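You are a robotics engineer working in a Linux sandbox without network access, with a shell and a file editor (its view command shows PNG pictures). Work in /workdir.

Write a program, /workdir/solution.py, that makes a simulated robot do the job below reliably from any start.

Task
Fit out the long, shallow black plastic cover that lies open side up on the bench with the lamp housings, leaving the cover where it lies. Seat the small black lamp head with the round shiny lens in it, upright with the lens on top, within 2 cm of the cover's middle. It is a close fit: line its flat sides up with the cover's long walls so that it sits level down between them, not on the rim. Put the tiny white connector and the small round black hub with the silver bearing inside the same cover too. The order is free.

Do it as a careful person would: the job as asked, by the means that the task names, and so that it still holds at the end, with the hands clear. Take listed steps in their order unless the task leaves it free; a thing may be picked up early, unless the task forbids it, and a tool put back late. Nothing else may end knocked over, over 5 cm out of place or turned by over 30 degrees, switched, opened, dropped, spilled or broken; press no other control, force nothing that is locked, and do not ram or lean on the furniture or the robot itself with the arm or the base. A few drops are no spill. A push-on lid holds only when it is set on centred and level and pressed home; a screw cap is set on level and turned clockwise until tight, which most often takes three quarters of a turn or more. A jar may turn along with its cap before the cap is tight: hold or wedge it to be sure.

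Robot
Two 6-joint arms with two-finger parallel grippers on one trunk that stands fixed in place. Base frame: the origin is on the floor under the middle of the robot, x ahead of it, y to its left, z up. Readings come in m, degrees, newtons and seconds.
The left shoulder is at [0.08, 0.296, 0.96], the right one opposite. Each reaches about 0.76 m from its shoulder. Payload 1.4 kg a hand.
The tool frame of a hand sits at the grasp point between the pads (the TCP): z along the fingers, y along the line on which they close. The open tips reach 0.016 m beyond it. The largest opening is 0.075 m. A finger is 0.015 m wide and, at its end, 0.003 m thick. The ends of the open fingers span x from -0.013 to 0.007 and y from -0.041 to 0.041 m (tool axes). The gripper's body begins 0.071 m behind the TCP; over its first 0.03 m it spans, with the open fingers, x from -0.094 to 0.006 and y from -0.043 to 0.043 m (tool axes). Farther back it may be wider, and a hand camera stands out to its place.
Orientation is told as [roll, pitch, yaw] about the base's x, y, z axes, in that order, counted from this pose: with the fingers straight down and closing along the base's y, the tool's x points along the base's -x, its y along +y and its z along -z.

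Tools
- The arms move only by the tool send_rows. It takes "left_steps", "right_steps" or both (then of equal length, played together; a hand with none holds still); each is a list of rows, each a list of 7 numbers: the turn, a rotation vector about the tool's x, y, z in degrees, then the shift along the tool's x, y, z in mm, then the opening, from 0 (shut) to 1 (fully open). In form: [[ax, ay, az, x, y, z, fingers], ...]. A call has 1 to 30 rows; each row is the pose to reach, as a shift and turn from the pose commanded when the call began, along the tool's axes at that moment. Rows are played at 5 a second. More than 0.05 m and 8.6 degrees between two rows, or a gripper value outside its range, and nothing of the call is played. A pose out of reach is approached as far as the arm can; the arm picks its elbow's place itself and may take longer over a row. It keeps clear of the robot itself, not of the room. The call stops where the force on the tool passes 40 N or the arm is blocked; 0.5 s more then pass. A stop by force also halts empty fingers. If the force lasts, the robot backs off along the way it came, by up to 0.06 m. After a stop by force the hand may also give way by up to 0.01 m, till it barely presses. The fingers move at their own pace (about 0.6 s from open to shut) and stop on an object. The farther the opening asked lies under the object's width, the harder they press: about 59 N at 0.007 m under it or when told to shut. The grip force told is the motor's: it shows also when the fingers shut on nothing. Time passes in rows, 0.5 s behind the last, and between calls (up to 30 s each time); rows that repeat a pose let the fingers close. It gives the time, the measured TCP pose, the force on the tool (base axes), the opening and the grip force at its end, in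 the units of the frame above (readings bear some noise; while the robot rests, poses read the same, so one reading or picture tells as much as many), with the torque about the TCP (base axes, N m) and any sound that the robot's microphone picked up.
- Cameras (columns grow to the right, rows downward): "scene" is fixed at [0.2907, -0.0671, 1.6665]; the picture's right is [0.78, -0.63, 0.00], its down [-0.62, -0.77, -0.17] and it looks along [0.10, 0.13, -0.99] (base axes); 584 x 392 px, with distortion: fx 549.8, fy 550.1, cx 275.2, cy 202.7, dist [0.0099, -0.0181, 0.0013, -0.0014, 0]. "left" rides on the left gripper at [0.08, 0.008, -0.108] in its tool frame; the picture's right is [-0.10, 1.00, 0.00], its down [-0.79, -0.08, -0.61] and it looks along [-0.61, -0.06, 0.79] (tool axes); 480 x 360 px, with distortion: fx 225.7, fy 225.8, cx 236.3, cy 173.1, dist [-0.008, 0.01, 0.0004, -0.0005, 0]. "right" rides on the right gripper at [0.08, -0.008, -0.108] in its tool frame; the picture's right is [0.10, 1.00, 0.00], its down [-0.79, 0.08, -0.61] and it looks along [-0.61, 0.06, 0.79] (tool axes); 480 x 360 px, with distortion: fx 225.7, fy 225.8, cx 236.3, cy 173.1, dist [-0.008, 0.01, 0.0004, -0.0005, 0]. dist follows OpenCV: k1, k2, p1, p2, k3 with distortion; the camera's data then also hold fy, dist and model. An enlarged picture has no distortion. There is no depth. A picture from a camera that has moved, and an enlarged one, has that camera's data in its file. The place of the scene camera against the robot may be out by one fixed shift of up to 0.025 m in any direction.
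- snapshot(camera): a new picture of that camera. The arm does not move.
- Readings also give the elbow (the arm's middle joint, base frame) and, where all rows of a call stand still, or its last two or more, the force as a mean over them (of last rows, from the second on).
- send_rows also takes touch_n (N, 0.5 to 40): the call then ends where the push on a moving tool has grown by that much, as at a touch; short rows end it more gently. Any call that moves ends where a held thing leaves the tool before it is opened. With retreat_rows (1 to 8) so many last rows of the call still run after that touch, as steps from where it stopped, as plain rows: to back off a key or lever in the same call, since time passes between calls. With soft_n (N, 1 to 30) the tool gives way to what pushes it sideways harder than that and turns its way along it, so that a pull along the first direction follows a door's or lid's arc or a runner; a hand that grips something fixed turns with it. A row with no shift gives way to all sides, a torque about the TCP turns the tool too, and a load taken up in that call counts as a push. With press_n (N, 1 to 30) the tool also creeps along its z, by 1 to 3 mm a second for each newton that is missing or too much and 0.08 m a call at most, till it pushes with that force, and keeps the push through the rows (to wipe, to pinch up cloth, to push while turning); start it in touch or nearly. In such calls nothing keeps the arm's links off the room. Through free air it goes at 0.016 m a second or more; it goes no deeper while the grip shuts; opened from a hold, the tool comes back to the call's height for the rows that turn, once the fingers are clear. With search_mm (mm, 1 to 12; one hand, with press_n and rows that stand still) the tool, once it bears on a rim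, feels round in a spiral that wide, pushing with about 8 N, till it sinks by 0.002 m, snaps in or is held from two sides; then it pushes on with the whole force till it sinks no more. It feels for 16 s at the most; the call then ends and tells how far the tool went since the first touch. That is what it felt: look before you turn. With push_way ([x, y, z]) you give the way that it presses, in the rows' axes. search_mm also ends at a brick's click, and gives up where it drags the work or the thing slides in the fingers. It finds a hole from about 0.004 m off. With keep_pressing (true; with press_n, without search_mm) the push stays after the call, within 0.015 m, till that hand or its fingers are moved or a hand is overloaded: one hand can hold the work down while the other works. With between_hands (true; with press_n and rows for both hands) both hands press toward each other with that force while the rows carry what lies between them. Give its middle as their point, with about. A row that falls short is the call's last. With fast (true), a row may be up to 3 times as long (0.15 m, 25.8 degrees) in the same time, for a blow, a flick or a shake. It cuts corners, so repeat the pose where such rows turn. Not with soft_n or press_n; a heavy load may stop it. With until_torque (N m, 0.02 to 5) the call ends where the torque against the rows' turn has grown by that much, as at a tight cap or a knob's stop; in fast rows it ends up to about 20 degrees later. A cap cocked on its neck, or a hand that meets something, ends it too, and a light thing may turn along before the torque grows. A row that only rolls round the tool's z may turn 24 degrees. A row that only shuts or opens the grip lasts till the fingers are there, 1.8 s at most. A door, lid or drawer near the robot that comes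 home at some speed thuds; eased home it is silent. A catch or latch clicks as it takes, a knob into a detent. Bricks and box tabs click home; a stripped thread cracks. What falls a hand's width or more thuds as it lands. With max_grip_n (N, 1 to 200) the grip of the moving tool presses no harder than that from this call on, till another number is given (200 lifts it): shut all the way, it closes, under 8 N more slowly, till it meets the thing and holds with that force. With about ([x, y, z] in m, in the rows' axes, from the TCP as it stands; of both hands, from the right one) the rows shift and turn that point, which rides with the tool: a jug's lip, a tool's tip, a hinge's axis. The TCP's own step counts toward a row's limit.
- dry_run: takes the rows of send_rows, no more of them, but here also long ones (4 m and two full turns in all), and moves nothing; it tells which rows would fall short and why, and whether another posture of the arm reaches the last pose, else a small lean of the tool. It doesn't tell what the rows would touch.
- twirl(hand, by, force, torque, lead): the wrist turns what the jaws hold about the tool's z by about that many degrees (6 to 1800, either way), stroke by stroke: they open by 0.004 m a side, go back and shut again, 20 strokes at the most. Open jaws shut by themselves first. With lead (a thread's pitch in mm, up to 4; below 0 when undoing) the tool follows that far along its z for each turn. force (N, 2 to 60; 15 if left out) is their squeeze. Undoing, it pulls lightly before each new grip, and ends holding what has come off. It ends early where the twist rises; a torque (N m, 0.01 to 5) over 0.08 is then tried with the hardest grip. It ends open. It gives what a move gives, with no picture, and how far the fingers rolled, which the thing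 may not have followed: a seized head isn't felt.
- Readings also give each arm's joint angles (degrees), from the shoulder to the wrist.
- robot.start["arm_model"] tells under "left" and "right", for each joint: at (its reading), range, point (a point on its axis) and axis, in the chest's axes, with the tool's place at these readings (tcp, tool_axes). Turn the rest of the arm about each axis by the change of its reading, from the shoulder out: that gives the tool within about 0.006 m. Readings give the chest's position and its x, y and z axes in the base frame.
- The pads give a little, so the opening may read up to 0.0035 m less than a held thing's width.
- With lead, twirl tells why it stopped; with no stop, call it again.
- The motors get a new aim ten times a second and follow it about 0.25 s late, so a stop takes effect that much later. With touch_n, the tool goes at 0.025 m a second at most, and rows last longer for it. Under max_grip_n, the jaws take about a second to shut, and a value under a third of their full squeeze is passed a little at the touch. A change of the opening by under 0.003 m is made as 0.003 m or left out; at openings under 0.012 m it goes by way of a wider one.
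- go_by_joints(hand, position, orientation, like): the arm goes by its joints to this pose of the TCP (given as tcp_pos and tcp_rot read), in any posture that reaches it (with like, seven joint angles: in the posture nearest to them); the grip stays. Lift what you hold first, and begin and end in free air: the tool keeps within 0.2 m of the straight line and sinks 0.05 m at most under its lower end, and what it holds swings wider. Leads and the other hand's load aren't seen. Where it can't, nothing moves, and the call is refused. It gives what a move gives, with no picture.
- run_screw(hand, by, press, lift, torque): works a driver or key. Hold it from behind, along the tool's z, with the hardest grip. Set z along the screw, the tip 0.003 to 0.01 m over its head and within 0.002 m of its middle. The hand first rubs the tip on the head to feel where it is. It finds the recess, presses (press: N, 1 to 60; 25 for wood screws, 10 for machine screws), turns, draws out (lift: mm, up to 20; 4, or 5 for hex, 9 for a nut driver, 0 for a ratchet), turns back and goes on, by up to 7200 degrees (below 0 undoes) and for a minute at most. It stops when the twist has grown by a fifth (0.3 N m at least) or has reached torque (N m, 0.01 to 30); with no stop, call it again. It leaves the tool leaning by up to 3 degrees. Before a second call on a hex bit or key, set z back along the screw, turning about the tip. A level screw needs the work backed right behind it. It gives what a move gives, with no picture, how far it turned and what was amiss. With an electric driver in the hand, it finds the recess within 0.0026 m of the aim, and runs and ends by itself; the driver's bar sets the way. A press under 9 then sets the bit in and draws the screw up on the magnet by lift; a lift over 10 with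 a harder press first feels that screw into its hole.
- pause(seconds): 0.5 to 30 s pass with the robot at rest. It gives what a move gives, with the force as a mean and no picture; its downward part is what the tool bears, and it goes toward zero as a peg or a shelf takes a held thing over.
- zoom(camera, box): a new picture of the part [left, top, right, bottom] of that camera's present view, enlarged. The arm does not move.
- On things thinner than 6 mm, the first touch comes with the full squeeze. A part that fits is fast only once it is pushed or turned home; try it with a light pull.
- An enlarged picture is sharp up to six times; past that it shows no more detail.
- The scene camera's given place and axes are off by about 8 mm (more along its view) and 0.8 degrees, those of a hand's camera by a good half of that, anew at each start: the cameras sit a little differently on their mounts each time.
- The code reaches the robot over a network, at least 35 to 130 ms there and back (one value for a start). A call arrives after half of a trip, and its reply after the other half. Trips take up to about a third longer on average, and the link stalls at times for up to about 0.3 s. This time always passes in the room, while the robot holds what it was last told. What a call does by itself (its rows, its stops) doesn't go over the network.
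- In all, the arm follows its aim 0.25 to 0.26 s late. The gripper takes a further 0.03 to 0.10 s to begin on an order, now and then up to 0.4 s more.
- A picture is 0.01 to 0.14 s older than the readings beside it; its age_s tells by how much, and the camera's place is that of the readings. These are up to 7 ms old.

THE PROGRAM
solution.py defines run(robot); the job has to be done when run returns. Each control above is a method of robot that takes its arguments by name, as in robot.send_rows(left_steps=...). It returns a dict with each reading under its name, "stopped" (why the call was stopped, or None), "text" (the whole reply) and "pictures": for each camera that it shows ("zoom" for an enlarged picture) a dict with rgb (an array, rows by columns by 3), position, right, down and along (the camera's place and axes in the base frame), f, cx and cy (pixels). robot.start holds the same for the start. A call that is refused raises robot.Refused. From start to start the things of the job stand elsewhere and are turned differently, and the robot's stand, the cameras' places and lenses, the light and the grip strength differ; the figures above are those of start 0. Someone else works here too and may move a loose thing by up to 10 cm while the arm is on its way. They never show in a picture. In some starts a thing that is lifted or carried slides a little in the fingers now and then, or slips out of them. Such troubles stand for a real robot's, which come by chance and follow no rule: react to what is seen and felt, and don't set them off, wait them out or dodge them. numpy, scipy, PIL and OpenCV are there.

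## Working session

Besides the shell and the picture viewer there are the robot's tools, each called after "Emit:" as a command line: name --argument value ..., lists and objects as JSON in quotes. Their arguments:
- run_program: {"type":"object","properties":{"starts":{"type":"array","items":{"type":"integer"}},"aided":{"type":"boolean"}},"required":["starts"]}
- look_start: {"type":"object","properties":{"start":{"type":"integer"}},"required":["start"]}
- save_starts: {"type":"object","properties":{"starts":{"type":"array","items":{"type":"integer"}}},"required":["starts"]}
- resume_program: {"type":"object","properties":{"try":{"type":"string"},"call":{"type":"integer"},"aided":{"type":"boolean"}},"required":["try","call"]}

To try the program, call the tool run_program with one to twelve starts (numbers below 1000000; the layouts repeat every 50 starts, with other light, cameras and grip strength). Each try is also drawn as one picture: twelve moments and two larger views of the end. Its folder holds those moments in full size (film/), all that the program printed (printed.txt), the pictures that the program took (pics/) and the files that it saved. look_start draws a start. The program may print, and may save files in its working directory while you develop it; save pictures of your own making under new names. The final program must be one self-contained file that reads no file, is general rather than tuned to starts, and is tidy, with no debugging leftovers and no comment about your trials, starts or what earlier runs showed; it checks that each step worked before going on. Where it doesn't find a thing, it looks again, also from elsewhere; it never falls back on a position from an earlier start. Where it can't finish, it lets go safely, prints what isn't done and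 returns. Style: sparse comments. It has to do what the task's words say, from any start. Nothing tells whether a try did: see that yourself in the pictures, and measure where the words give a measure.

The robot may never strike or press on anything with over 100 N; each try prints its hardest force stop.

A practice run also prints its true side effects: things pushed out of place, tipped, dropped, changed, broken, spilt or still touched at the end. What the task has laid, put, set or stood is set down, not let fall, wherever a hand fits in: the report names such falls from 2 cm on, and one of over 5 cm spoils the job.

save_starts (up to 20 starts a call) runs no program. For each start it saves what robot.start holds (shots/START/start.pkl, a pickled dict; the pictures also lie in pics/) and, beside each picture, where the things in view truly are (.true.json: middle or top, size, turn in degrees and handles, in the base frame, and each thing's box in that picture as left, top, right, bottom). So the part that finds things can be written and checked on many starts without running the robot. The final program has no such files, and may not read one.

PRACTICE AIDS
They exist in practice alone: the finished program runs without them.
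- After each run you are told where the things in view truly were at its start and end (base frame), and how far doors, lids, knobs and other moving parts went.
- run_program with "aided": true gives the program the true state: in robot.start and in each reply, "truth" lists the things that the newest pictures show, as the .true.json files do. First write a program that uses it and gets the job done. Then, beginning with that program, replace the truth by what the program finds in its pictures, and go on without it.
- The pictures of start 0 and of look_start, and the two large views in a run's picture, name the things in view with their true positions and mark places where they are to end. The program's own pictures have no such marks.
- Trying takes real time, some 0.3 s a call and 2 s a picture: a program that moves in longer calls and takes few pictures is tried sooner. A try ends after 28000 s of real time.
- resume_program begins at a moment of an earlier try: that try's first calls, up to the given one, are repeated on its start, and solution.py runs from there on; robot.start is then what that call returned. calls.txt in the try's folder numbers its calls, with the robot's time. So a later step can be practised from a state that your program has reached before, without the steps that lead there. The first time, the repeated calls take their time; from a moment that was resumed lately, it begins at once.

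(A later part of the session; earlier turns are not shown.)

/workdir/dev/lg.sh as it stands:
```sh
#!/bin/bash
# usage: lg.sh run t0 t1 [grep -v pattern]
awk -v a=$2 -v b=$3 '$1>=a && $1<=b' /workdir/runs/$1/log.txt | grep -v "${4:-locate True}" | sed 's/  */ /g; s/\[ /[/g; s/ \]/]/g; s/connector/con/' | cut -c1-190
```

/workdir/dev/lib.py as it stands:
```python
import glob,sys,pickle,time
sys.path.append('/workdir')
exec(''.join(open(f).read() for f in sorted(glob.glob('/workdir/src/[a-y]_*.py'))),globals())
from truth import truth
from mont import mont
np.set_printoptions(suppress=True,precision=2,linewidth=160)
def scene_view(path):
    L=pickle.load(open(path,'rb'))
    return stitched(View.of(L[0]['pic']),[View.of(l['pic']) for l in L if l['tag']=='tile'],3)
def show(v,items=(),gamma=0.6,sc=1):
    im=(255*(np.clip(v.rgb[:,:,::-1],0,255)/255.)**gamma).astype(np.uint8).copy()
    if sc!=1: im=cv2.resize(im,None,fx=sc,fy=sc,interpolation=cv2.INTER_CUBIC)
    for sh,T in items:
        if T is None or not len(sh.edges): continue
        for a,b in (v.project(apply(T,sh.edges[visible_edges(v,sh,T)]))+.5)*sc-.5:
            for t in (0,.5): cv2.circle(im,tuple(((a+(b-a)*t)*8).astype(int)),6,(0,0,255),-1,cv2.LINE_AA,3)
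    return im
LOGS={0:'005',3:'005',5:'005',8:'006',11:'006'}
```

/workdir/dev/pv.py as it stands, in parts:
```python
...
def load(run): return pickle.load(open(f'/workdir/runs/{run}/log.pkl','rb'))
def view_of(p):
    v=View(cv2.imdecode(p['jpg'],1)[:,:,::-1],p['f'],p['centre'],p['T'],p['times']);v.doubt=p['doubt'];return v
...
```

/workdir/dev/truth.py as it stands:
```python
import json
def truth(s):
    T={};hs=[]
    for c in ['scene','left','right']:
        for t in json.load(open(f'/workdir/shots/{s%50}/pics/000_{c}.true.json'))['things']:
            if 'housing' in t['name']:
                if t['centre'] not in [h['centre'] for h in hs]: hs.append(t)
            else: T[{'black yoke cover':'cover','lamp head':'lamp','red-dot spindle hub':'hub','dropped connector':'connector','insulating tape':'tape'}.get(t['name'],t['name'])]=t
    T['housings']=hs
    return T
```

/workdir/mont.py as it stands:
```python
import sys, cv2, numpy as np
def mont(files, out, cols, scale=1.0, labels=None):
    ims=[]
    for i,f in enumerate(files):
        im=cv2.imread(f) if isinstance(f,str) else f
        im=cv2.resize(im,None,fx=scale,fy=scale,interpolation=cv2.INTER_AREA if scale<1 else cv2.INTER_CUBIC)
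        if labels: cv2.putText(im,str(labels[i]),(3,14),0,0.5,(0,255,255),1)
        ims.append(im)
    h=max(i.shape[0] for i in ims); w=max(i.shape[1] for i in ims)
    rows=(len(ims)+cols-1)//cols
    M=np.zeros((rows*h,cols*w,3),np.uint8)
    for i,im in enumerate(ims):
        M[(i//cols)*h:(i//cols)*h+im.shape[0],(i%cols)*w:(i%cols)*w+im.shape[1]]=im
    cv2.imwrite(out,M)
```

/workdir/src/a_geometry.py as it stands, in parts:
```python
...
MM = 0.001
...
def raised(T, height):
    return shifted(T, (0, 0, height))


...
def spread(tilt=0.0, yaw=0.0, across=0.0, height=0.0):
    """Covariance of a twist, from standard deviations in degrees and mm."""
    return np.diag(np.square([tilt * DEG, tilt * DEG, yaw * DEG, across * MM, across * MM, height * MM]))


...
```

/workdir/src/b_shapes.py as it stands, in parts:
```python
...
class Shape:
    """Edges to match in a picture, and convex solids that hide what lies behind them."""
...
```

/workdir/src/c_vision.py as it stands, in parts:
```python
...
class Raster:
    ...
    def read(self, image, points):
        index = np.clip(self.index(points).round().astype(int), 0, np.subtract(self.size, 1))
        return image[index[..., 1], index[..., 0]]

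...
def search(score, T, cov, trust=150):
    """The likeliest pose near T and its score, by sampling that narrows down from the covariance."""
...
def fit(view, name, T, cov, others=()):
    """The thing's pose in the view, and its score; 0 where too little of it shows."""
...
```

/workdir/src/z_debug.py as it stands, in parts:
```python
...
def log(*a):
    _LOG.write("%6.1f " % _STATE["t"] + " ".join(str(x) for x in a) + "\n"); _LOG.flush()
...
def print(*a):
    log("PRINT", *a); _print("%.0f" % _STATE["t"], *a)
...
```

View /workdir/runs/031_start177/film.png

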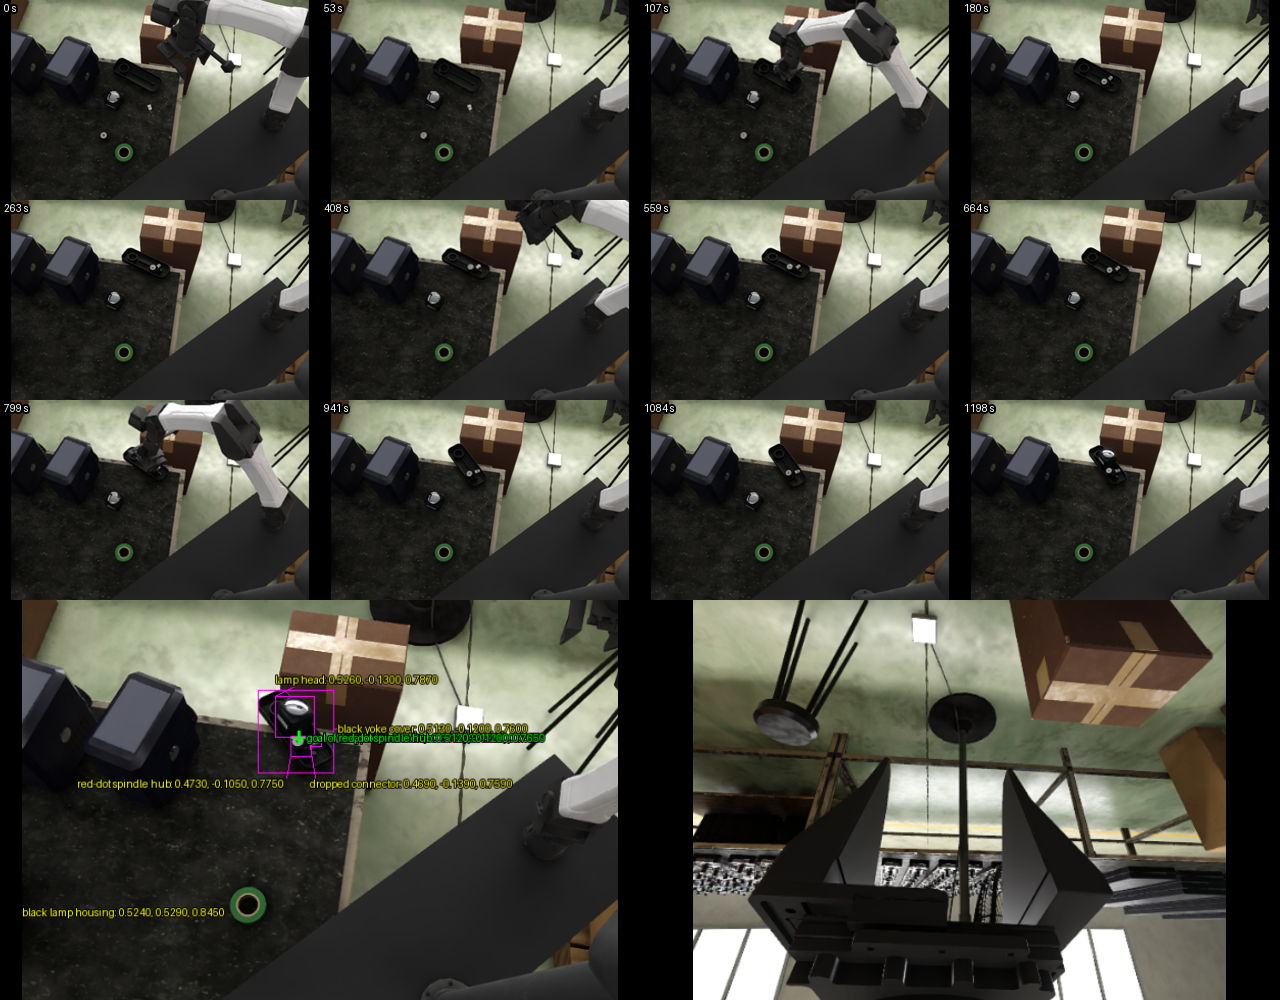

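```bash
cd /workdir; dev/lg.sh 031_start177 195 213 "xxx" | cut -c1-220
```

```text
 195.9 move #173 r [472.7 66.3 88.] r[0. -25. 29.7] miss [-1.2 0.3 0.8] [-0.2 0.1 -0.3] open 75.0 F [-4.2, -2.0, 1.0]
 195.9 locate True -1 shift [-0.1 -0.3 -0.3] turn [-0.1 -0.1 -0.1] sd [0.2 0.2 0.2 0.5 0.4 0.4]
 195.9 fit #59 lamp 0.76 [476.3 68.6 0.2] r[-0. -0. 30.2] moved [0.2 0.2 0.2] | true [458. 69.] yaw -150.0 tilt 0 z [0. 56.]
 198.1 move #176 r [472.8 66.5 43.] r[0. -25. 30.2] miss [0.1 0.4 1.6] [0.2 0.2 -0.1] open 75.0 F [-0.3, 0.7, 1.0]
 198.1 locate True -1 shift [0.6 -0.8 -0.3] turn [0. -0.1 -0.] sd [0.2 0.2 0.2 0.4 0.3 0.3]
 198.1 fit #60 lamp 0.65 [476.3 68.3 -0.] r[0. 0.1 29.] moved [0.1 -0.1 -0.] | true [458. 69.] yaw -150.0 tilt 0 z [0. 56.]
 201.1 jaws 0 0.0557 36.5
 201.1 locate True -1 shift [-0. -0. -0.1] turn [0. 0.1 -0.] sd [0.2 0.2 0.2 0.4 0.3 0.3]
 201.1 fit #61 lamp 0.60 [476. 68. 0.1] r[0.1 0.1 30.3] moved [-0.5 0.3 0.3] | true [458. 69.] yaw -150.0 tilt 0 z [0. 56.]
 201.1 fit #62 lamp 0.61 [475.4 67.5 0.4] r[0.1 0.1 30.3] moved [-1.1 -0.2 0.7] | true [458. 69.] yaw -150.0 tilt 0 z [0. 56.]
 201.1 grip [13.4 0. 39.1] in cover [13.7 135.9 -0.2] r[0.1 0.1 7.4]
 203.1 move #182 r [472.6 66.2 79.1] r[0. -25. 29.] miss [-2.5 -1.6 -4.7] [-0.7 0.7 0.5] open 55.2 F [-1.4, -2.0, -3.2]
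 203.1 locate True -1 shift [1.1 -1.3 -0.4] turn [-0.1 0. -0.2] sd [0.2 0.2 0.2 0.5 0.4 0.4]
 203.1 fit #63 lamp 0.41 [475. 64.2 32.4] r[-0.3 1. 29.3] moved [0.4 -0.2 -0.3] | true [452. 63.] yaw -150.0 tilt 0 z [6. 63.]
 203.1 fit #64 lamp 0.48 [473.9 64.3 42.7] r[-0.3 1. 29.3] moved [-0.7 -0.1 10.] | true [452. 63.] yaw -150.0 tilt 0 z [6. 63.]
 203.1 grip [13.4 0. 39.1] in cover [10.7 133.7 32.7] r[-0.3 1. 6.4]
 205.5 move #185 r [494.7 1.7 79.1] r[0. -25. 25.8] miss [-1.9 -3.4 -4.8] [-0.6 0.6 -0.1] open 55.2 F [2.8, 3.1, -2.1]
 205.5 locate True -1 shift [-2.1 1.7 0.8] turn [0.2 0.1 0.1] sd [0.2 0.2 0.2 0.5 0.4 0.4]
 205.5 fit #65 lamp 0.43 [494.2 2.2 34.3] r[-0.1 0.8 25.8] moved [0.4 0.1 0.3] | true [471. 2.] yaw -153.0 tilt 1 z [8. 64.]
 205.5 fit #66 lamp 0.46 [495.4 2.7 40.4] r[-0.1 0.8 25.8] moved [1.6 0.5 6.4] | true [471. 2.] yaw -153.0 tilt 1 z [8. 64.]
 205.5 grip [13.4 0. 39.1] in cover [4.1 68.9 34.] r[-0.1 0.8 2.9]
 208.0 move #188 r [517. -62.8 79.1] r[0. -25. 22.9] miss [-1.7 0.9 -1.5] [0.3 0.5 0.1] open 55.2 F [6.2, 3.6, -1.6]
 208.0 locate True -1 shift [-1.8 0.4 1.5] turn [0.1 -0.1 -0.] sd [0.2 0.2 0.2 0.6 0.4 0.6]
 208.0 fit #67 lamp 0.43 [518.1 -59.6 38.3] r[0.5 0.2 23.] moved [0.8 -0. 0.] | true [496. -59.] yaw -156.0 tilt 1 z [10. 68.]
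 208.0 fit #68 lamp 0.49 [519.9 -59.2 43.4] r[0.5 0.2 23.] moved [2.5 0.4 5.1] | true [496. -59.] yaw -156.0 tilt 1 z [10. 68.]
 208.0 grip [13.4 0. 39.1] in cover [1.8 2.8 38.3] r[0.5 0.2 0.1]
 208.0 locate True -1 shift [-0. 0.1 0.1] turn [-0. 0. -0.] sd [0.2 0.2 0.2 0.5 0.4 0.5]
 208.0 fit #69 cover 0.40 [515.3 -61.3 -0.9] r[0.2 0.1 22.7] moved [-1.5 1.6 -0.9] | true [521. -116.] yaw 24.0 tilt 9 z [-11. 31.]
 208.0 fit #70 cover 0.45 [518.1 -58.1 0.] r[0.1 -0. 25.] moved [1.3 4.8 0.] | true [521. -116.] yaw 24.0 tilt 9 z [-11. 31.]
 208.0 fit #71 lamp 0.43 [518.1 -59.7 38.4] r[0.5 0.2 23.] moved [0.8 -0.1 0.1] | true [496. -59.] yaw -156.0 tilt 1 z [10. 68.]
 208.0 fit #72 lamp 0.50 [520.6 -59. 42.9] r[0.5 0.2 23.] moved [3.2 0.6 4.6] | true [496. -59.] yaw -156.0 tilt 1 z [10. 68.]
 208.0 grip [13.4 0. 39.1] in cover [1.8 2.8 38.3] r[0.5 0.2 0.1]
 210.2 move #193 r [515.8 -60.2 73.] r[-4.4 -24.9 24.8] miss [-1.5 3.7 1.2] [0.7 0.2 0.1] open 55.2 F [-4.8, -4.0, -0.3]
 210.2 locate True -1 shift [1.3 -1.6 0.3] turn [0.1 -0. -0.1] sd [0.2 0.2 0.2 0.5 0.4 0.6]
 210.2 fit #73 cover 0.53 [516.1 -60.8 -0.1] r[0.2 0. 23.1] moved [-0.7 2.1 -0.1] | true [522. -118.] yaw 25.0 tilt 9 z [-12. 30.]
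 210.2 fit #74 cover 0.53 [516.1 -60.8 0.1] r[0. 0. 23.2] moved [-0.7 2.1 0.1] | true [522. -118.] yaw 25.0 tilt 9 z [-12. 30.]
 210.2 fit #75 lamp 0.44 [521.6 -59.4 33.7] r[-3.3 -0.2 22.8] moved [0.6 -0.1 0.1] | true [499. -58.] yaw -156.0 tilt 3 z [5. 65.]
 210.2 fit #76 lamp 0.51 [522.9 -57.8 39.5] r[-3.3 -0.2 22.8] moved [1.9 1.4 5.8] | true [499. -58.] yaw -156.0 tilt 3 z [5. 65.]
 210.2 grip [13.4 0. 39.1] in cover [5.2 0.6 33.7] r[-3.3 -0.2 -0.2]
 212.4 move #196 r [515.5 -59.6 58.] r[-3.7 -25.2 24.3] miss [2.5 1.2 10.3] [0.2 -0.7 -0.] open 55.2 F [1.2, 0.7, 5.3]
 212.4 locate True -1 shift [-0.3 0.6 0.7] turn [0.2 0.1 0.2] sd [0.2 0.2 0.2 0.5 0.4 0.5]
 212.4 fit #77 cover 0.51 [515.6 -61.5 0.1] r[0.1 0. 22.8] moved [-1.2 1.4 0.1] | true [523. -119.] yaw 25.0 tilt 9 z [-12. 30.]
 212.4 fit #78 cover 0.52 [513.4 -62.4 0.6] r[-0.1 -0. 23.] moved [-3.5 0.5 0.6] | true [523. -119.] yaw 25.0 tilt 9 z [-12. 30.]
 212.4 fit #79 lamp 0.45 [524.1 -57.6 28.7] r[-3.3 -1. 22.9] moved [0.7 0.3 0.8] | true [500. -57.] yaw -156.0 tilt 3 z [0. 59.]
 212.4 fit #80 lamp 0.52 [524.4 -57.3 36.1] r[-3.3 -1. 22.9] moved [0.9 0.6 8.2] | true [500. -57.] yaw -156.0 tilt 3 z [0. 59.]
 212.4 grip [13.4 0. 39.1] in cover [8.4 1. 27.9] r[-3.3 -1. 0.1]
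```

```bash
cd /workdir; cat > dev/slides.py <<'EOF'
import sys,re,glob,numpy as np
S={'lamp':[], 'hub':[]}
for pat in sys.argv[1:]:
 for d in sorted(glob.glob('/workdir/runs/%s_start*'%pat)):
  L=open(d+'/log.txt').read().split('\n'); prev=None; k=0
  for i,l in enumerate(L):
    if ' PLAN ' in l: prev=None; k=0
    w=l.split()
    if len(w)>1 and w[1]=='grip' and 'true' in L[i-1] and ' fit ' in L[i-2]:
        a,b=L[i-2],L[i-1]; name=a.split()[3]
        if name not in S: continue
        s0,s1=float(a.split()[4]),float(b.split()[4])
        z0=float(re.search(r'\[(.*?)\]',a).group(1).split()[2])-float(re.search(r'moved \[(.*?)\]',a).group(1).split()[2])
        z1=float(re.search(r'in cover \[(.*?)\]',l).group(1).split()[2])
        zz=np.array(re.search(r' z \[(.*?)\]',b).group(1).split(),float); t=int(re.search(r'tilt (\d+)',b).group(1))
        tz=zz.mean()-(28 if name=='lamp' else 11)*np.cos(np.radians(t))
        S[name].append((s0,s1,tz-z0,tz-z1,k)); 
        if abs(tz-z0)>4.5 and t<12: print(d[14:],w[0],name,'k',k,a.split()[2],'still %.2f slid %.2f err before %.1f after %.1f tilt %d'%(s0,s1,tz-z0,tz-z1,t)) if (prev is None or abs(prev-(tz-z0))>3) else None
        prev=tz-z0; k+=1
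for n,v in S.items():
    v=np.array(v); ok=v[abs(v[:,2])<3]
    print(n,len(v),'still pct',np.percentile(ok[:,0],[0,.5,2,5,10,25,50,90]).round(2),'best',np.percentile(ok[:,:2].max(1),[0,.5,2,5,10,25,50,90]).round(2))
    o=ok[(ok[:,4]>0)&(ok[:,4]<4)]; print('   carry',len(o),np.percentile(o[:,:2].max(1),[0,.5,2,5,10,25,50,90]).round(2))
EOF
python dev/slides.py 016 017 018 019 020 021 028 029 030 031
```

```text
016_start0 522.6 lamp k 29 #186 still 0.55 slid 0.66 err before -7.4 after -7.4 tilt 3
016_start3 343.7 lamp k 4 #165 still 0.48 slid 0.65 err before -6.5 after 1.7 tilt 2
016_start3 671.0 lamp k 1 #379 still 0.40 slid 0.37 err before -22.1 after -22.1 tilt 6
016_start31 258.3 hub k 5 #87 still 0.38 slid 0.45 err before 29.1 after 29.1 tilt 2
016_start31 260.4 hub k 6 #92 still 0.53 slid 0.53 err before -6.2 after -6.2 tilt 3
016_start31 262.9 hub k 7 #95 still 0.44 slid 0.45 err before -56.7 after -56.7 tilt 7
016_start31 328.1 hub k 5 #124 still 0.41 slid 0.41 err before -10.2 after -10.2 tilt 2
016_start31 642.7 hub k 5 #321 still 0.43 slid 0.38 err before 28.6 after 28.7 tilt 3
016_start31 646.8 hub k 7 #330 still 0.38 slid 0.45 err before -57.1 after -57.2 tilt 7
016_start31 649.2 hub k 8 #332 still 0.52 slid 0.53 err before 6.5 after 6.5 tilt 1
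016_start31 706.6 hub k 5 #358 still 0.40 slid 0.40 err before -10.5 after -10.5 tilt 2
019_start0 274.4 lamp k 5 #125 still 0.66 slid 0.74 err before -5.0 after -5.0 tilt 1
020_start15 358.5 lamp k 1 #149 still 0.46 slid 0.56 err before -5.6 after -5.6 tilt 2
021_start12 198.2 lamp k 1 #47 still 0.30 slid 0.38 err before -33.9 after -33.9 tilt 0
021_start65 164.6 hub k 0 #21 still 0.27 slid 0.29 err before 12.1 after 12.1 tilt 1
021_start65 169.5 hub k 2 #26 still 0.82 slid 0.84 err before 18.6 after 18.6 tilt 3
021_start9 188.9 hub k 1 #27 still 0.30 slid 0.73 err before -14.8 after -1.9 tilt 1
028_start14 242.3 lamp k 2 #60 still 0.57 slid 0.76 err before -5.9 after -0.5 tilt 3
028_start22 153.8 hub k 1 #21 still 0.42 slid 0.62 err before -7.0 after -1.0 tilt 1
028_start5 209.2 hub k 1 #39 still 0.35 slid 0.74 err before -6.0 after 0.0 tilt 1
028_start7 318.6 lamp k 2 #109 still 0.47 slid 0.66 err before -7.2 after -1.1 tilt 10
029_start30 218.7 lamp k 1 #55 still 0.56 slid 0.75 err before -5.1 after 1.8 tilt 1
029_start39 148.8 hub k 1 #20 still 0.50 slid 0.77 err before -9.4 after 0.0 tilt 1
031_start177 203.1 lamp k 1 #63 still 0.41 slid 0.48 err before -26.2 after -26.2 tilt 0
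031_start185 244.3 lamp k 5 #62 still 0.55 slid 0.77 err before -4.7 after 0.7 tilt 3
031_start185 288.8 lamp k 1 #89 still 0.43 slid 0.52 err before -19.2 after -19.3 tilt 5
lamp 1698 still pct [0.49 0.53 0.56 0.61 0.64 0.67 0.72 0.77] best [0.49 0.54 0.58 0.63 0.65 0.69 0.73 0.78]
   carry 352 [0.54 0.56 0.58 0.64 0.67 0.71 0.74 0.79]
hub 1108 still pct [0.23 0.34 0.41 0.5  0.56 0.64 0.71 0.8 ] best [0.32 0.41 0.45 0.53 0.58 0.65 0.72 0.8 ]
   carry 291 [0.33 0.41 0.44 0.53 0.61 0.69 0.76 0.81]
```

```bash
cd /workdir; dev/lg.sh 031_start185 283 300 "locate\|cover 0" | cut -c1-200; echo; dev/lg.sh 021_start12 194 204 "locate\|cover 0" | cut -c1-200; echo; dev/lg.sh 021_start65 160 175 "locate\|cover 0" | cut -c1-200; cat dev/pv.py
```

```text
 283.5 move #257 r [550.3 -104.6 56.6] r[-7.2 -24.4 36.4] miss [-1.8 1. -1.1] [0. 0.2 0.2] open 74.6 F [-4.6, -2.0, 0.9]
 283.5 fit #86 lamp 0.78 [555.8 -106.7 13.3] r[-6.2 1.4 33.3] moved [-0.8 -0. -1.3] | true [556. -96.] yaw -147.0 tilt 8 z [9. 72.] rel [7. -5.7 41.]
 286.5 jaws 0 0.0559 32.5
 286.5 fit #87 lamp 0.70 [556.1 -106.4 13.5] r[-6.7 0.5 33.4] moved [0.4 0.2 0.3] | true [556. -95.] yaw -147.0 tilt 8 z [9. 73.] rel [7. -5.7 41.]
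 286.5 fit #88 lamp 0.75 [556.5 -105.6 13.6] r[-6.7 0.5 33.4] moved [0.8 1.1 0.5] | true [556. -95.] yaw -147.0 tilt 8 z [9. 73.] rel [7. -5.7 41.]
 286.5 grip [12.4 0.4 41.] in cover [7.4 -4.1 13.6] r[-6.7 0.5 -178.3]
 288.8 move #263 r [549.3 -105.9 80.3] r[-6.8 -23.5 36.2] miss [-2.9 -0.2 -5.9] [-0.4 0.9 0.2] open 55.4 F [0.1, -0.1, -3.4]
 288.8 fit #89 lamp 0.43 [553. -107.4 32.5] r[-6.1 2.5 33.5] moved [0.9 -0.5 0.7] | true [555. -96.] yaw -147.0 tilt 5 z [10. 71.] rel [8.4 -5.4 41.]
 288.8 fit #90 lamp 0.52 [551.3 -110.1 25.2] r[-6.1 2.5 33.5] moved [-0.8 -3.2 -6.6] | true [555. -96.] yaw -147.0 tilt 5 z [10. 71.] rel [8.4 -5.4 41.]
 288.8 grip [12.4 0.4 41.] in cover [11.8 -5.2 31.9] r[-6.1 2.5 -178.2]
 290.4 move #266 r [551.3 -109. 80.3] r[-4.3 -24.8 35.] miss [-2.4 -0.9 -4.7] [-0.6 0.7 -0.1] open 55.4 F [6.3, 2.6, -1.9]
 290.4 fit #91 lamp 0.39 [555.5 -109.3 33.5] r[-4. 1. 33.] moved [0.9 -0.2 0.5] | true [558. -98.] yaw -147.0 tilt 3 z [12. 72.] rel [7. -2.1 42.]
 290.4 fit #92 lamp 0.52 [555.1 -110. 24.5] r[-4. 1. 33.] moved [0.6 -0.9 -8.5] | true [558. -98.] yaw -147.0 tilt 3 z [12. 72.] rel [7. -2.1 42.]
 290.4 grip [12.4 0.4 41.] in cover [10.9 -2.1 33.] r[-4. 1. -178.7]
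 292.1 move #269 r [553.9 -112.4 80.4] r[0. -25. 31.8] miss [0.6 0.2 0.7] [0.2 -0.2 -0.1] open 55.4 F [-5.3, -3.2, -0.1]
 292.1 fit #93 lamp 0.38 [560.8 -108.4 40.3] r[-0. -0.4 31.5] moved [0.7 0.1 0.5] | true [564. -98.] yaw -149.0 tilt 3 z [19. 79.] rel [1.9 1.1 49.]
 292.1 fit #94 lamp 0.72 [561.6 -108. 22.2] r[-0. -0.4 31.5] moved [1.4 0.5 -17.6] | true [564. -98.] yaw -149.0 tilt 3 z [19. 79.] rel [1.9 1.1 49.]
 292.1 grip [18.6 0.1 57.5] in cover [4.4 0.7 22.2] r[-0. -0.4 179.7]
 292.1 fit #96 lamp 0.72 [561.9 -108.2 21.8] r[-0.1 -0.4 31.5] moved [0.4 -0.1 -0.5] | true [564. -98.] yaw -149.0 tilt 3 z [19. 79.] rel [1.9 1.1 49.]
 292.1 fit #97 lamp 0.73 [562.6 -107.9 20.6] r[-0.1 -0.4 31.5] moved [1.1 0.3 -1.7] | true [564. -98.] yaw -149.0 tilt 3 z [19. 79.] rel [1.9 1.1 49.]
 292.1 grip [18.6 0.1 57.5] in cover [4.7 0.9 22.2] r[-0.1 -0.4 179.8]
 294.3 move #274 r [554.9 -116.2 91.8] r[4.4 -24.9 29.8] miss [-0.7 -0.3 -1.5] [-0.2 0.2 -0.1] open 55.4 F [-8.6, -1.8, -0.2]
 294.3 fit #99 lamp 0.74 [558.1 -109.7 29.8] r[3.9 0.2 31.5] moved [-0.1 -0.5 -1.] | true [562. -101.] yaw -149.0 tilt 5 z [26. 88.] rel [5.2 2.6 57.]
 294.3 fit #100 lamp 0.74 [558.4 -109.5 29.5] r[3.9 0.2 31.5] moved [0.2 -0.3 -1.3] | true [562. -101.] yaw -149.0 tilt 5 z [26. 88.] rel [5.2 2.6 57.]
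 294.3 grip [18.6 0.1 57.5] in cover [8.1 0. 30.8] r[3.9 0.2 179.9]
 296.4 move #277 r [555.1 -116. 76.9] r[4.3 -24.7 29.7] miss [-0.4 -0.6 0.6] [-0.1 0.3 0.] open 55.4 F [1.0, 0.1, 1.5]
 296.4 fit #102 lamp 0.67 [558. -109.7 17.4] r[4.1 0.6 31.5] moved [0.2 -0.4 -0.2] | true [562. -101.] yaw -149.0 tilt 5 z [13. 75.] rel [5.2 2.6 44.]
 296.4 fit #103 lamp 0.74 [559.7 -107.4 14.5] r[4.1 0.6 31.5] moved [1.9 1.9 -3.1] | true [562. -101.] yaw -149.0 tilt 5 z [13. 75.] rel [5.2 2.6 44.]
 296.4 grip [18.6 0.1 57.5] in cover [8.6 -0.1 17.6] r[4.1 0.6 179.8]
 298.1 trim [-2.4 6.7 -4.6]
 298.1 fit #105 lamp 0.66 [557.2 -106.4 15.5] r[5.2 0.1 31.9] moved [0.1 -0.2 -0.5] | true [561. -98.] yaw -149.0 tilt 6 z [11. 74.] rel [4.4 -0.5 42.]
 298.1 fit #106 lamp 0.68 [557.2 -106.4 15.] r[5.2 0.1 31.9] moved [0. -0.2 -1.] | true [561. -98.] yaw -149.0 tilt 6 z [11. 74.] rel [4.4 -0.5 42.]
 298.1 grip [18.6 0.1 57.5] in cover [7.5 -3.1 16.] r[5.2 0.1 -179.9]
 300.0 move #283 r [552.1 -111.3 71.3] r[5.7 -24.8 29.5] miss [1.3 -0.9 3.6] [0.1 -0.1 -0.1] open 55.4 F [3.8, 1.1, 2.7]
 300.0 fit #108 lamp 0.71 [558.4 -105.4 15.] r[5.2 -0.1 31.5] moved [0.4 -0.2 -0.3] | true [561. -98.] yaw -149.0 tilt 6 z [11. 73.] rel [4.4 -0.5 42.]
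 300.0 fit #109 lamp 0.72 [559. -105. 14.5] r[5.2 -0.1 31.5] moved [1. 0.3 -0.7] | true [561. -98.] yaw -149.0 tilt 6 z [11. 73.] rel [4.4 -0.5 42.]
 300.0 grip [18.6 0.1 57.5] in cover [6.2 -3.4 15.3] r[5.2 -0.1 179.8]

 196.2 jaws 0 0.0556 35.6
 196.2 fit #45 lamp 0.67 [503.9 221.1 -0.9] r[0.4 -0.5 51.8] moved [0.1 -0.3 0.1] | true [503. 211.] yaw 52.0 tilt 0 z [0. 56.]
 196.2 fit #46 lamp 0.69 [503.7 223.8 -1.3] r[0.4 -0.5 51.8] moved [-0.1 2.4 -0.4] | true [503. 211.] yaw 52.0 tilt 0 z [0. 56.]
 196.2 grip [18.2 -0. 41.2] in cover [-206.6 205.9 -0.9] r[0.4 -0.5 106.9]
 198.2 move #168 l [501.6 217.4 82.8] r[0. -30. 51.7] miss [-1.3 -0.1 -3.1] [0.3 0.5 0.1] open 56.4 F [-0.1, -0.3, -1.9]
 198.2 fit #47 lamp 0.30 [502.6 220.9 34.1] r[0.7 0.2 51.8] moved [0.2 0.2 0.2] | true [500. 216.] yaw 56.0 tilt 0 z [0. 56.]
 198.2 fit #48 lamp 0.38 [503.7 221.9 35.9] r[0.7 0.2 51.8] moved [1.3 1.2 2.] | true [500. 216.] yaw 56.0 tilt 0 z [0. 56.]
 198.2 grip [18.2 -0. 41.2] in cover [-206.9 204.3 33.9] r[0.7 0.2 106.9]
 199.2 STOPPED stopped in row 1 (left hand): the held thing left the tool; the commanded pose is now the measured one
 199.2 PRINT the lamp is not in the hand
 201.1 move #172 l [489.4 217.1 152.] r[0.4 -29.8 50.5] miss [2.1 0. 3.8] [-0.2 -0.7 0.1] open 0.0 F [4.2, -1.2, 0.0]

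 161.3 move #111 l [671.4 22.3 26.9] r[0. -50. -54.9] miss [0.2 1.1 2.1] [0.2 0. -0.2] open 52.0 F [-10.3, 4.1, 0.3]
 161.3 fit #20 hub 0.85 [674.9 15.1 -0.4] r[0.1 0.1 -0.] moved [0.2 0.3 -0.4] | true [671. 9.] yaw -41.0 tilt 0 z [0. 22.]
 164.6 jaws 0 0.029 28.0
 164.6 fit #21 hub 0.27 [676.6 17.2 -0.9] r[0.3 -0.5 -0.1] moved [0.2 0. 0.2] | true [674. 8.] yaw -41.0 tilt 1 z [11. 33.]
 164.6 fit #22 hub 0.29 [678.6 15.7 -0.2] r[0.3 -0.5 -0.1] moved [2.2 -1.5 0.9] | true [674. 8.] yaw -41.0 tilt 1 z [11. 33.]
 164.6 grip [24.3 -0. 28.9] in cover [177.5 -51.8 -1.1] r[0.3 -0.5 -50.2]
 166.8 move #117 l [671.2 20.3 75.2] r[0. -50. -54.9] miss [-1.3 -0.7 6.8] [0.1 -0.6 -0.3] open 29.0 F [-11.7, 4.9, -1.2]
 166.8 fit #23 hub 0.40 [674.8 17.2 44.7] r[0.2 -0.4 -0.5] moved [0.3 0.4 0.1] | true [672. 9.] yaw -41.0 tilt 1 z [56. 79.]
 166.8 fit #24 hub 0.76 [675.6 15.4 56.4] r[0.2 -0.4 -0.5] moved [1.1 -1.5 11.8] | true [672. 9.] yaw -41.0 tilt 1 z [56. 79.]
 166.8 grip [14.1 0.1 22.7] in cover [175.6 -52.3 56.4] r[0.2 -0.4 -50.7]
 169.5 move #120 l [596.5 38.8 63.4] r[0. -50. -46.7] miss [0.7 0.6 -1.6] [0.2 0.4 -0.1] open 29.0 F [8.0, -2.9, -2.2]
 169.5 fit #26 hub 0.82 [602.8 33.2 36.5] r[0.2 0.3 8.1] moved [-0.1 -0.3 0.1] | true [619. 19.] yaw -32.0 tilt 3 z [54. 78.]
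 169.5 fit #27 hub 0.84 [602.4 33. 36.6] r[0.2 0.3 8.1] moved [-0.4 -0.5 0.3] | true [619. 19.] yaw -32.0 tilt 3 z [54. 78.]
 169.5 grip [14.1 0.1 22.7] in cover [142.9 15.1 36.4] r[0.2 0.3 -42.1]
 171.9 move #123 l [561.9 -15.2 63.4] r[-0. -50. -35.8] miss [-4.3 2.1 -8.2] [0.9 1.2 -0.4] open 29.0 F [1.0, -2.0, -1.5]
 171.9 fit #28 hub 0.77 [571.4 -17. 27.9] r[3.2 -0.8 19.] moved [0.1 -0.2 0.2] | true [568. -24.] yaw -22.0 tilt 3 z [27. 51.] rel [82.2 6.3 39.]
 171.9 fit #29 hub 0.80 [572.6 -17.5 27.8] r[3.2 -0.8 19.] moved [1.3 -0.8 0.2] | true [568. -24.] yaw -22.0 tilt 3 z [27. 51.] rel [82.2 6.3 39.]
 171.9 grip [14.1 0.1 22.7] in cover [84.2 7.2 27.6] r[3.2 -0.8 -31.2]
 174.5 move #126 l [527.6 -69.3 63.4] r[-0. -50. -24.9] miss [-1.5 0.8 -1.9] [0.1 0.3 -0.3] open 29.0 F [-3.9, 4.3, 1.2]
 174.5 fit #30 hub 0.82 [534.8 -70.8 38.] r[1. -1.2 29.2] moved [0.4 -0.1 0.5] | true [533. -77.] yaw -11.0 tilt 2 z [36. 60.] rel [19.1 -1. 48.]
 174.5 fit #31 hub 0.83 [535.5 -71. 37.9] r[1. -1.2 29.2] moved [1. -0.3 0.4] | true [533. -77.] yaw -11.0 tilt 2 z [36. 60.] rel [19.1 -1. 48.]
 174.5 grip [14.1 0.1 22.7] in cover [19.1 1. 37.5] r[1. -1.2 -21.]
from lib import *
def load(run): return pickle.load(open(f'/workdir/runs/{run}/log.pkl','rb'))
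def view_of(p):
    v=View(cv2.imdecode(p['jpg'],1)[:,:,::-1],p['f'],p['centre'],p['T'],p['times']);v.doubt=p['doubt'];return v
def draw(p,sc=1,gamma=.6):
    v=view_of(p);items=[]
    for name,T0,T,cov in p['items']:
        items.append((light_outline(v,SHAPES[name].solids[0],T) if name=='connector' else SHAPES[name],T))
    return show(v,items,gamma,sc*480/v.size[0])
if __name__=='__main__':
    P=load(sys.argv[1])['pics'];ix=[int(a) for a in sys.argv[2:]]
    sc=1 if len(ix)>2 else 1.8
    mont([draw(P[i],sc) for i in ix],'/workdir/v/m1.png',min(len(ix),3),1,['%d %s'%(i,P[i]['label']) for i in ix])
```

```bash
cd /workdir/dev; cat lib.py | head -30; cat > wide.py <<'EOF'
from pv import *
import re,glob,time
from multiprocessing import Pool
def cases(d):
    L=open(d+'/log.txt').read().split('\n'); out=[]
    for i,l in enumerate(L):
        w=l.split()
        if len(w)>1 and w[1]=='grip' and 'true' in L[i-1] and ' fit ' in L[i-2]:
            a,b=L[i-2],L[i-1]; name=a.split()[3]
            if name not in('lamp','hub'): continue
            s0,s1=float(a.split()[4]),float(b.split()[4])
            z0=float(re.search(r'\[(.*?)\]',a).group(1).split()[2])-float(re.search(r'moved \[(.*?)\]',a).group(1).split()[2])
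            zz=np.array(re.search(r' z \[(.*?)\]',b).group(1).split(),float); t=int(re.search(r'tilt (\d+)',b).group(1))
            tz=zz.mean()-(28 if name=='lamp' else 11)*np.cos(np.radians(t))
            if max(s0,s1)<0.6: out.append((int(a.split()[2][1:]),name,s0,s1,tz-z0,t))
    return out
def work(d):
    C=cases(d); res=[]
    if not C: return res
    P=pickle.load(open(d+'/log.pkl','rb'))['pics']
    for k,name,s0,s1,err,t in C:
        p=P[k]; v=view_of(p); T=p['items'][0][1]
        others=[(Shape([],[s/MM for s in sol]),W) for sol,W in p['others']]
        t0=time.time()
        F=[fit(v,name,raised(T,-dz*MM),spread(tilt=1.5,yaw=1.5,across=2,height=3),others) for dz in ((-8,8,16,24,32) if name=='lamp' else (-10,7,14))]
        Tb,s=max(F,key=second)
        res.append((d[14:],k,name,s0,s1,round(float(s),2),round(err,1),round((Tb[2,3]-T[2,3])*1000,1),t,round(time.time()-t0,1),round(v.f)))
    return res
if __name__=='__main__':
    D=[d for pat in sys.argv[1:] for d in sorted(glob.glob('/workdir/runs/%s_start*'%pat))]
    R=[r for x in Pool(4).map(work,D) for r in x]
    print(len(R))
    for r in R:
        if abs(r[6])>6 or (r[5]>r[3]+.07 and abs(r[7]-r[6])>4): print(*r,'FALSE' if abs(r[7]-r[6])>4 else '')
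EOF
nproc; python wide.py 020 021 028 029 030 031 | cut -c1-120
```

```text
import glob,sys,pickle,time
sys.path.append('/workdir')
exec(''.join(open(f).read() for f in sorted(glob.glob('/workdir/src/[a-y]_*.py'))),globals())
from truth import truth
from mont import mont
np.set_printoptions(suppress=True,precision=2,linewidth=160)
def scene_view(path):
    L=pickle.load(open(path,'rb'))
    return stitched(View.of(L[0]['pic']),[View.of(l['pic']) for l in L if l['tag']=='tile'],3)
def show(v,items=(),gamma=0.6,sc=1):
    im=(255*(np.clip(v.rgb[:,:,::-1],0,255)/255.)**gamma).astype(np.uint8).copy()
    if sc!=1: im=cv2.resize(im,None,fx=sc,fy=sc,interpolation=cv2.INTER_CUBIC)
    for sh,T in items:
        if T is None or not len(sh.edges): continue
        for a,b in (v.project(apply(T,sh.edges[visible_edges(v,sh,T)]))+.5)*sc-.5:
            for t in (0,.5): cv2.circle(im,tuple(((a+(b-a)*t)*8).astype(int)),6,(0,0,255),-1,cv2.LINE_AA,3)
    return im
LOGS={0:'005',3:'005',5:'005',8:'006',11:'006'}
2
94
020_start15 176 lamp 0.57 0.58 0.66 1.3 -6.5 10 1.2 584 FALSE
021_start12 47 lamp 0.3 0.38 0.78 -33.9 -37.8 0 1.0 528 
021_start5 28 hub 0.49 0.57 0.62 0.2 -5.1 0 0.9 842 FALSE
021_start65 21 hub 0.27 0.29 0.81 12.1 11.7 1 0.9 792 
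028_start11 24 hub 0.49 0.55 0.57 0.5 -8.4 0 1.1 808 FALSE
028_start11 27 hub 0.48 0.55 0.57 0.5 -7.9 0 1.2 808 FALSE
028_start19 40 hub 0.53 0.56 0.66 -0.5 -8.7 1 1.1 859 FALSE
028_start19 44 hub 0.53 0.58 0.65 -0.4 -8.7 1 0.8 859 FALSE
031_start177 63 lamp 0.41 0.48 0.74 -26.2 -29.1 0 0.8 557 
031_start177 65 lamp 0.43 0.46 0.74 -26.0 -31.7 1 0.6 557 FALSE
031_start177 67 lamp 0.43 0.49 0.75 -27.3 -30.7 1 0.6 557 
031_start177 71 lamp 0.43 0.5 0.75 -27.3 -30.5 1 0.4 557 
031_start177 75 lamp 0.44 0.51 0.73 -26.6 -30.3 3 0.4 557 
031_start177 79 lamp 0.45 0.52 0.73 -26.4 -30.9 3 0.4 557 FALSE
031_start177 83 lamp 0.46 0.52 0.73 -26.5 -28.0 3 0.4 557 
031_start177 87 lamp 0.41 0.44 0.73 -26.4 -28.8 2 0.4 557 
031_start177 91 lamp 0.37 0.4 0.73 -26.0 -27.7 1 0.5 557 
031_start177 95 lamp 0.38 0.46 0.74 -24.9 -28.4 4 0.4 557 
031_start177 99 lamp 0.39 0.48 0.74 -25.3 -28.5 4 0.4 557 
031_start177 103 lamp 0.4 0.48 0.73 -23.8 -28.3 3 0.4 557 FALSE
031_start177 107 lamp 0.4 0.48 0.73 -25.3 -28.3 3 0.4 557 
031_start177 111 lamp 0.4 0.45 0.72 -25.5 -28.0 2 0.5 557 
031_start177 115 lamp 0.4 0.44 0.72 -25.4 -28.2 1 0.5 557 
031_start177 119 lamp 0.39 0.47 0.75 -24.8 -28.6 4 0.6 557 
031_start177 123 lamp 0.37 0.5 0.73 -23.9 -28.4 3 0.6 557 FALSE
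031_start177 127 lamp 0.37 0.5 0.73 -24.2 -29.0 3 0.6 557 FALSE
031_start177 131 lamp 0.39 0.5 0.72 -23.3 -28.5 3 0.6 557 FALSE
031_start177 133 lamp 0.43 0.46 0.76 -23.2 -29.0 4 0.6 557 FALSE
031_start177 135 lamp 0.38 0.4 0.73 -25.1 -28.5 3 0.6 557 
031_start177 137 lamp 0.4 0.44 0.72 -24.6 -28.4 3 0.6 557 
031_start177 139 lamp 0.4 0.5 0.73 -24.3 -27.9 2 0.6 557 
031_start177 141 lamp 0.36 0.5 0.72 -23.7 -27.5 1 0.6 557 
031_start177 143 lamp 0.36 0.46 0.72 -23.8 -27.0 0 0.6 557 
031_start177 221 hub 0.44 0.56 0.58 1.5 -6.8 21 0.4 776 FALSE
031_start177 223 hub 0.52 0.51 0.59 8.2 4.9 17 0.4 776 
031_start177 227 hub 0.52 0.52 0.58 8.2 4.8 16 0.5 776 
031_start177 231 hub 0.5 0.5 0.57 8.1 4.1 16 0.4 776 
031_start177 235 hub 0.55 0.55 0.57 8.5 -0.3 16 0.4 776 FALSE
031_start177 239 hub 0.57 0.58 0.61 8.2 -1.4 16 0.4 776 FALSE
031_start185 89 lamp 0.43 0.52 0.8 -19.2 -18.2 5 0.4 542 
031_start185 91 lamp 0.39 0.52 0.79 -19.0 -18.0 3 0.4 542 
```

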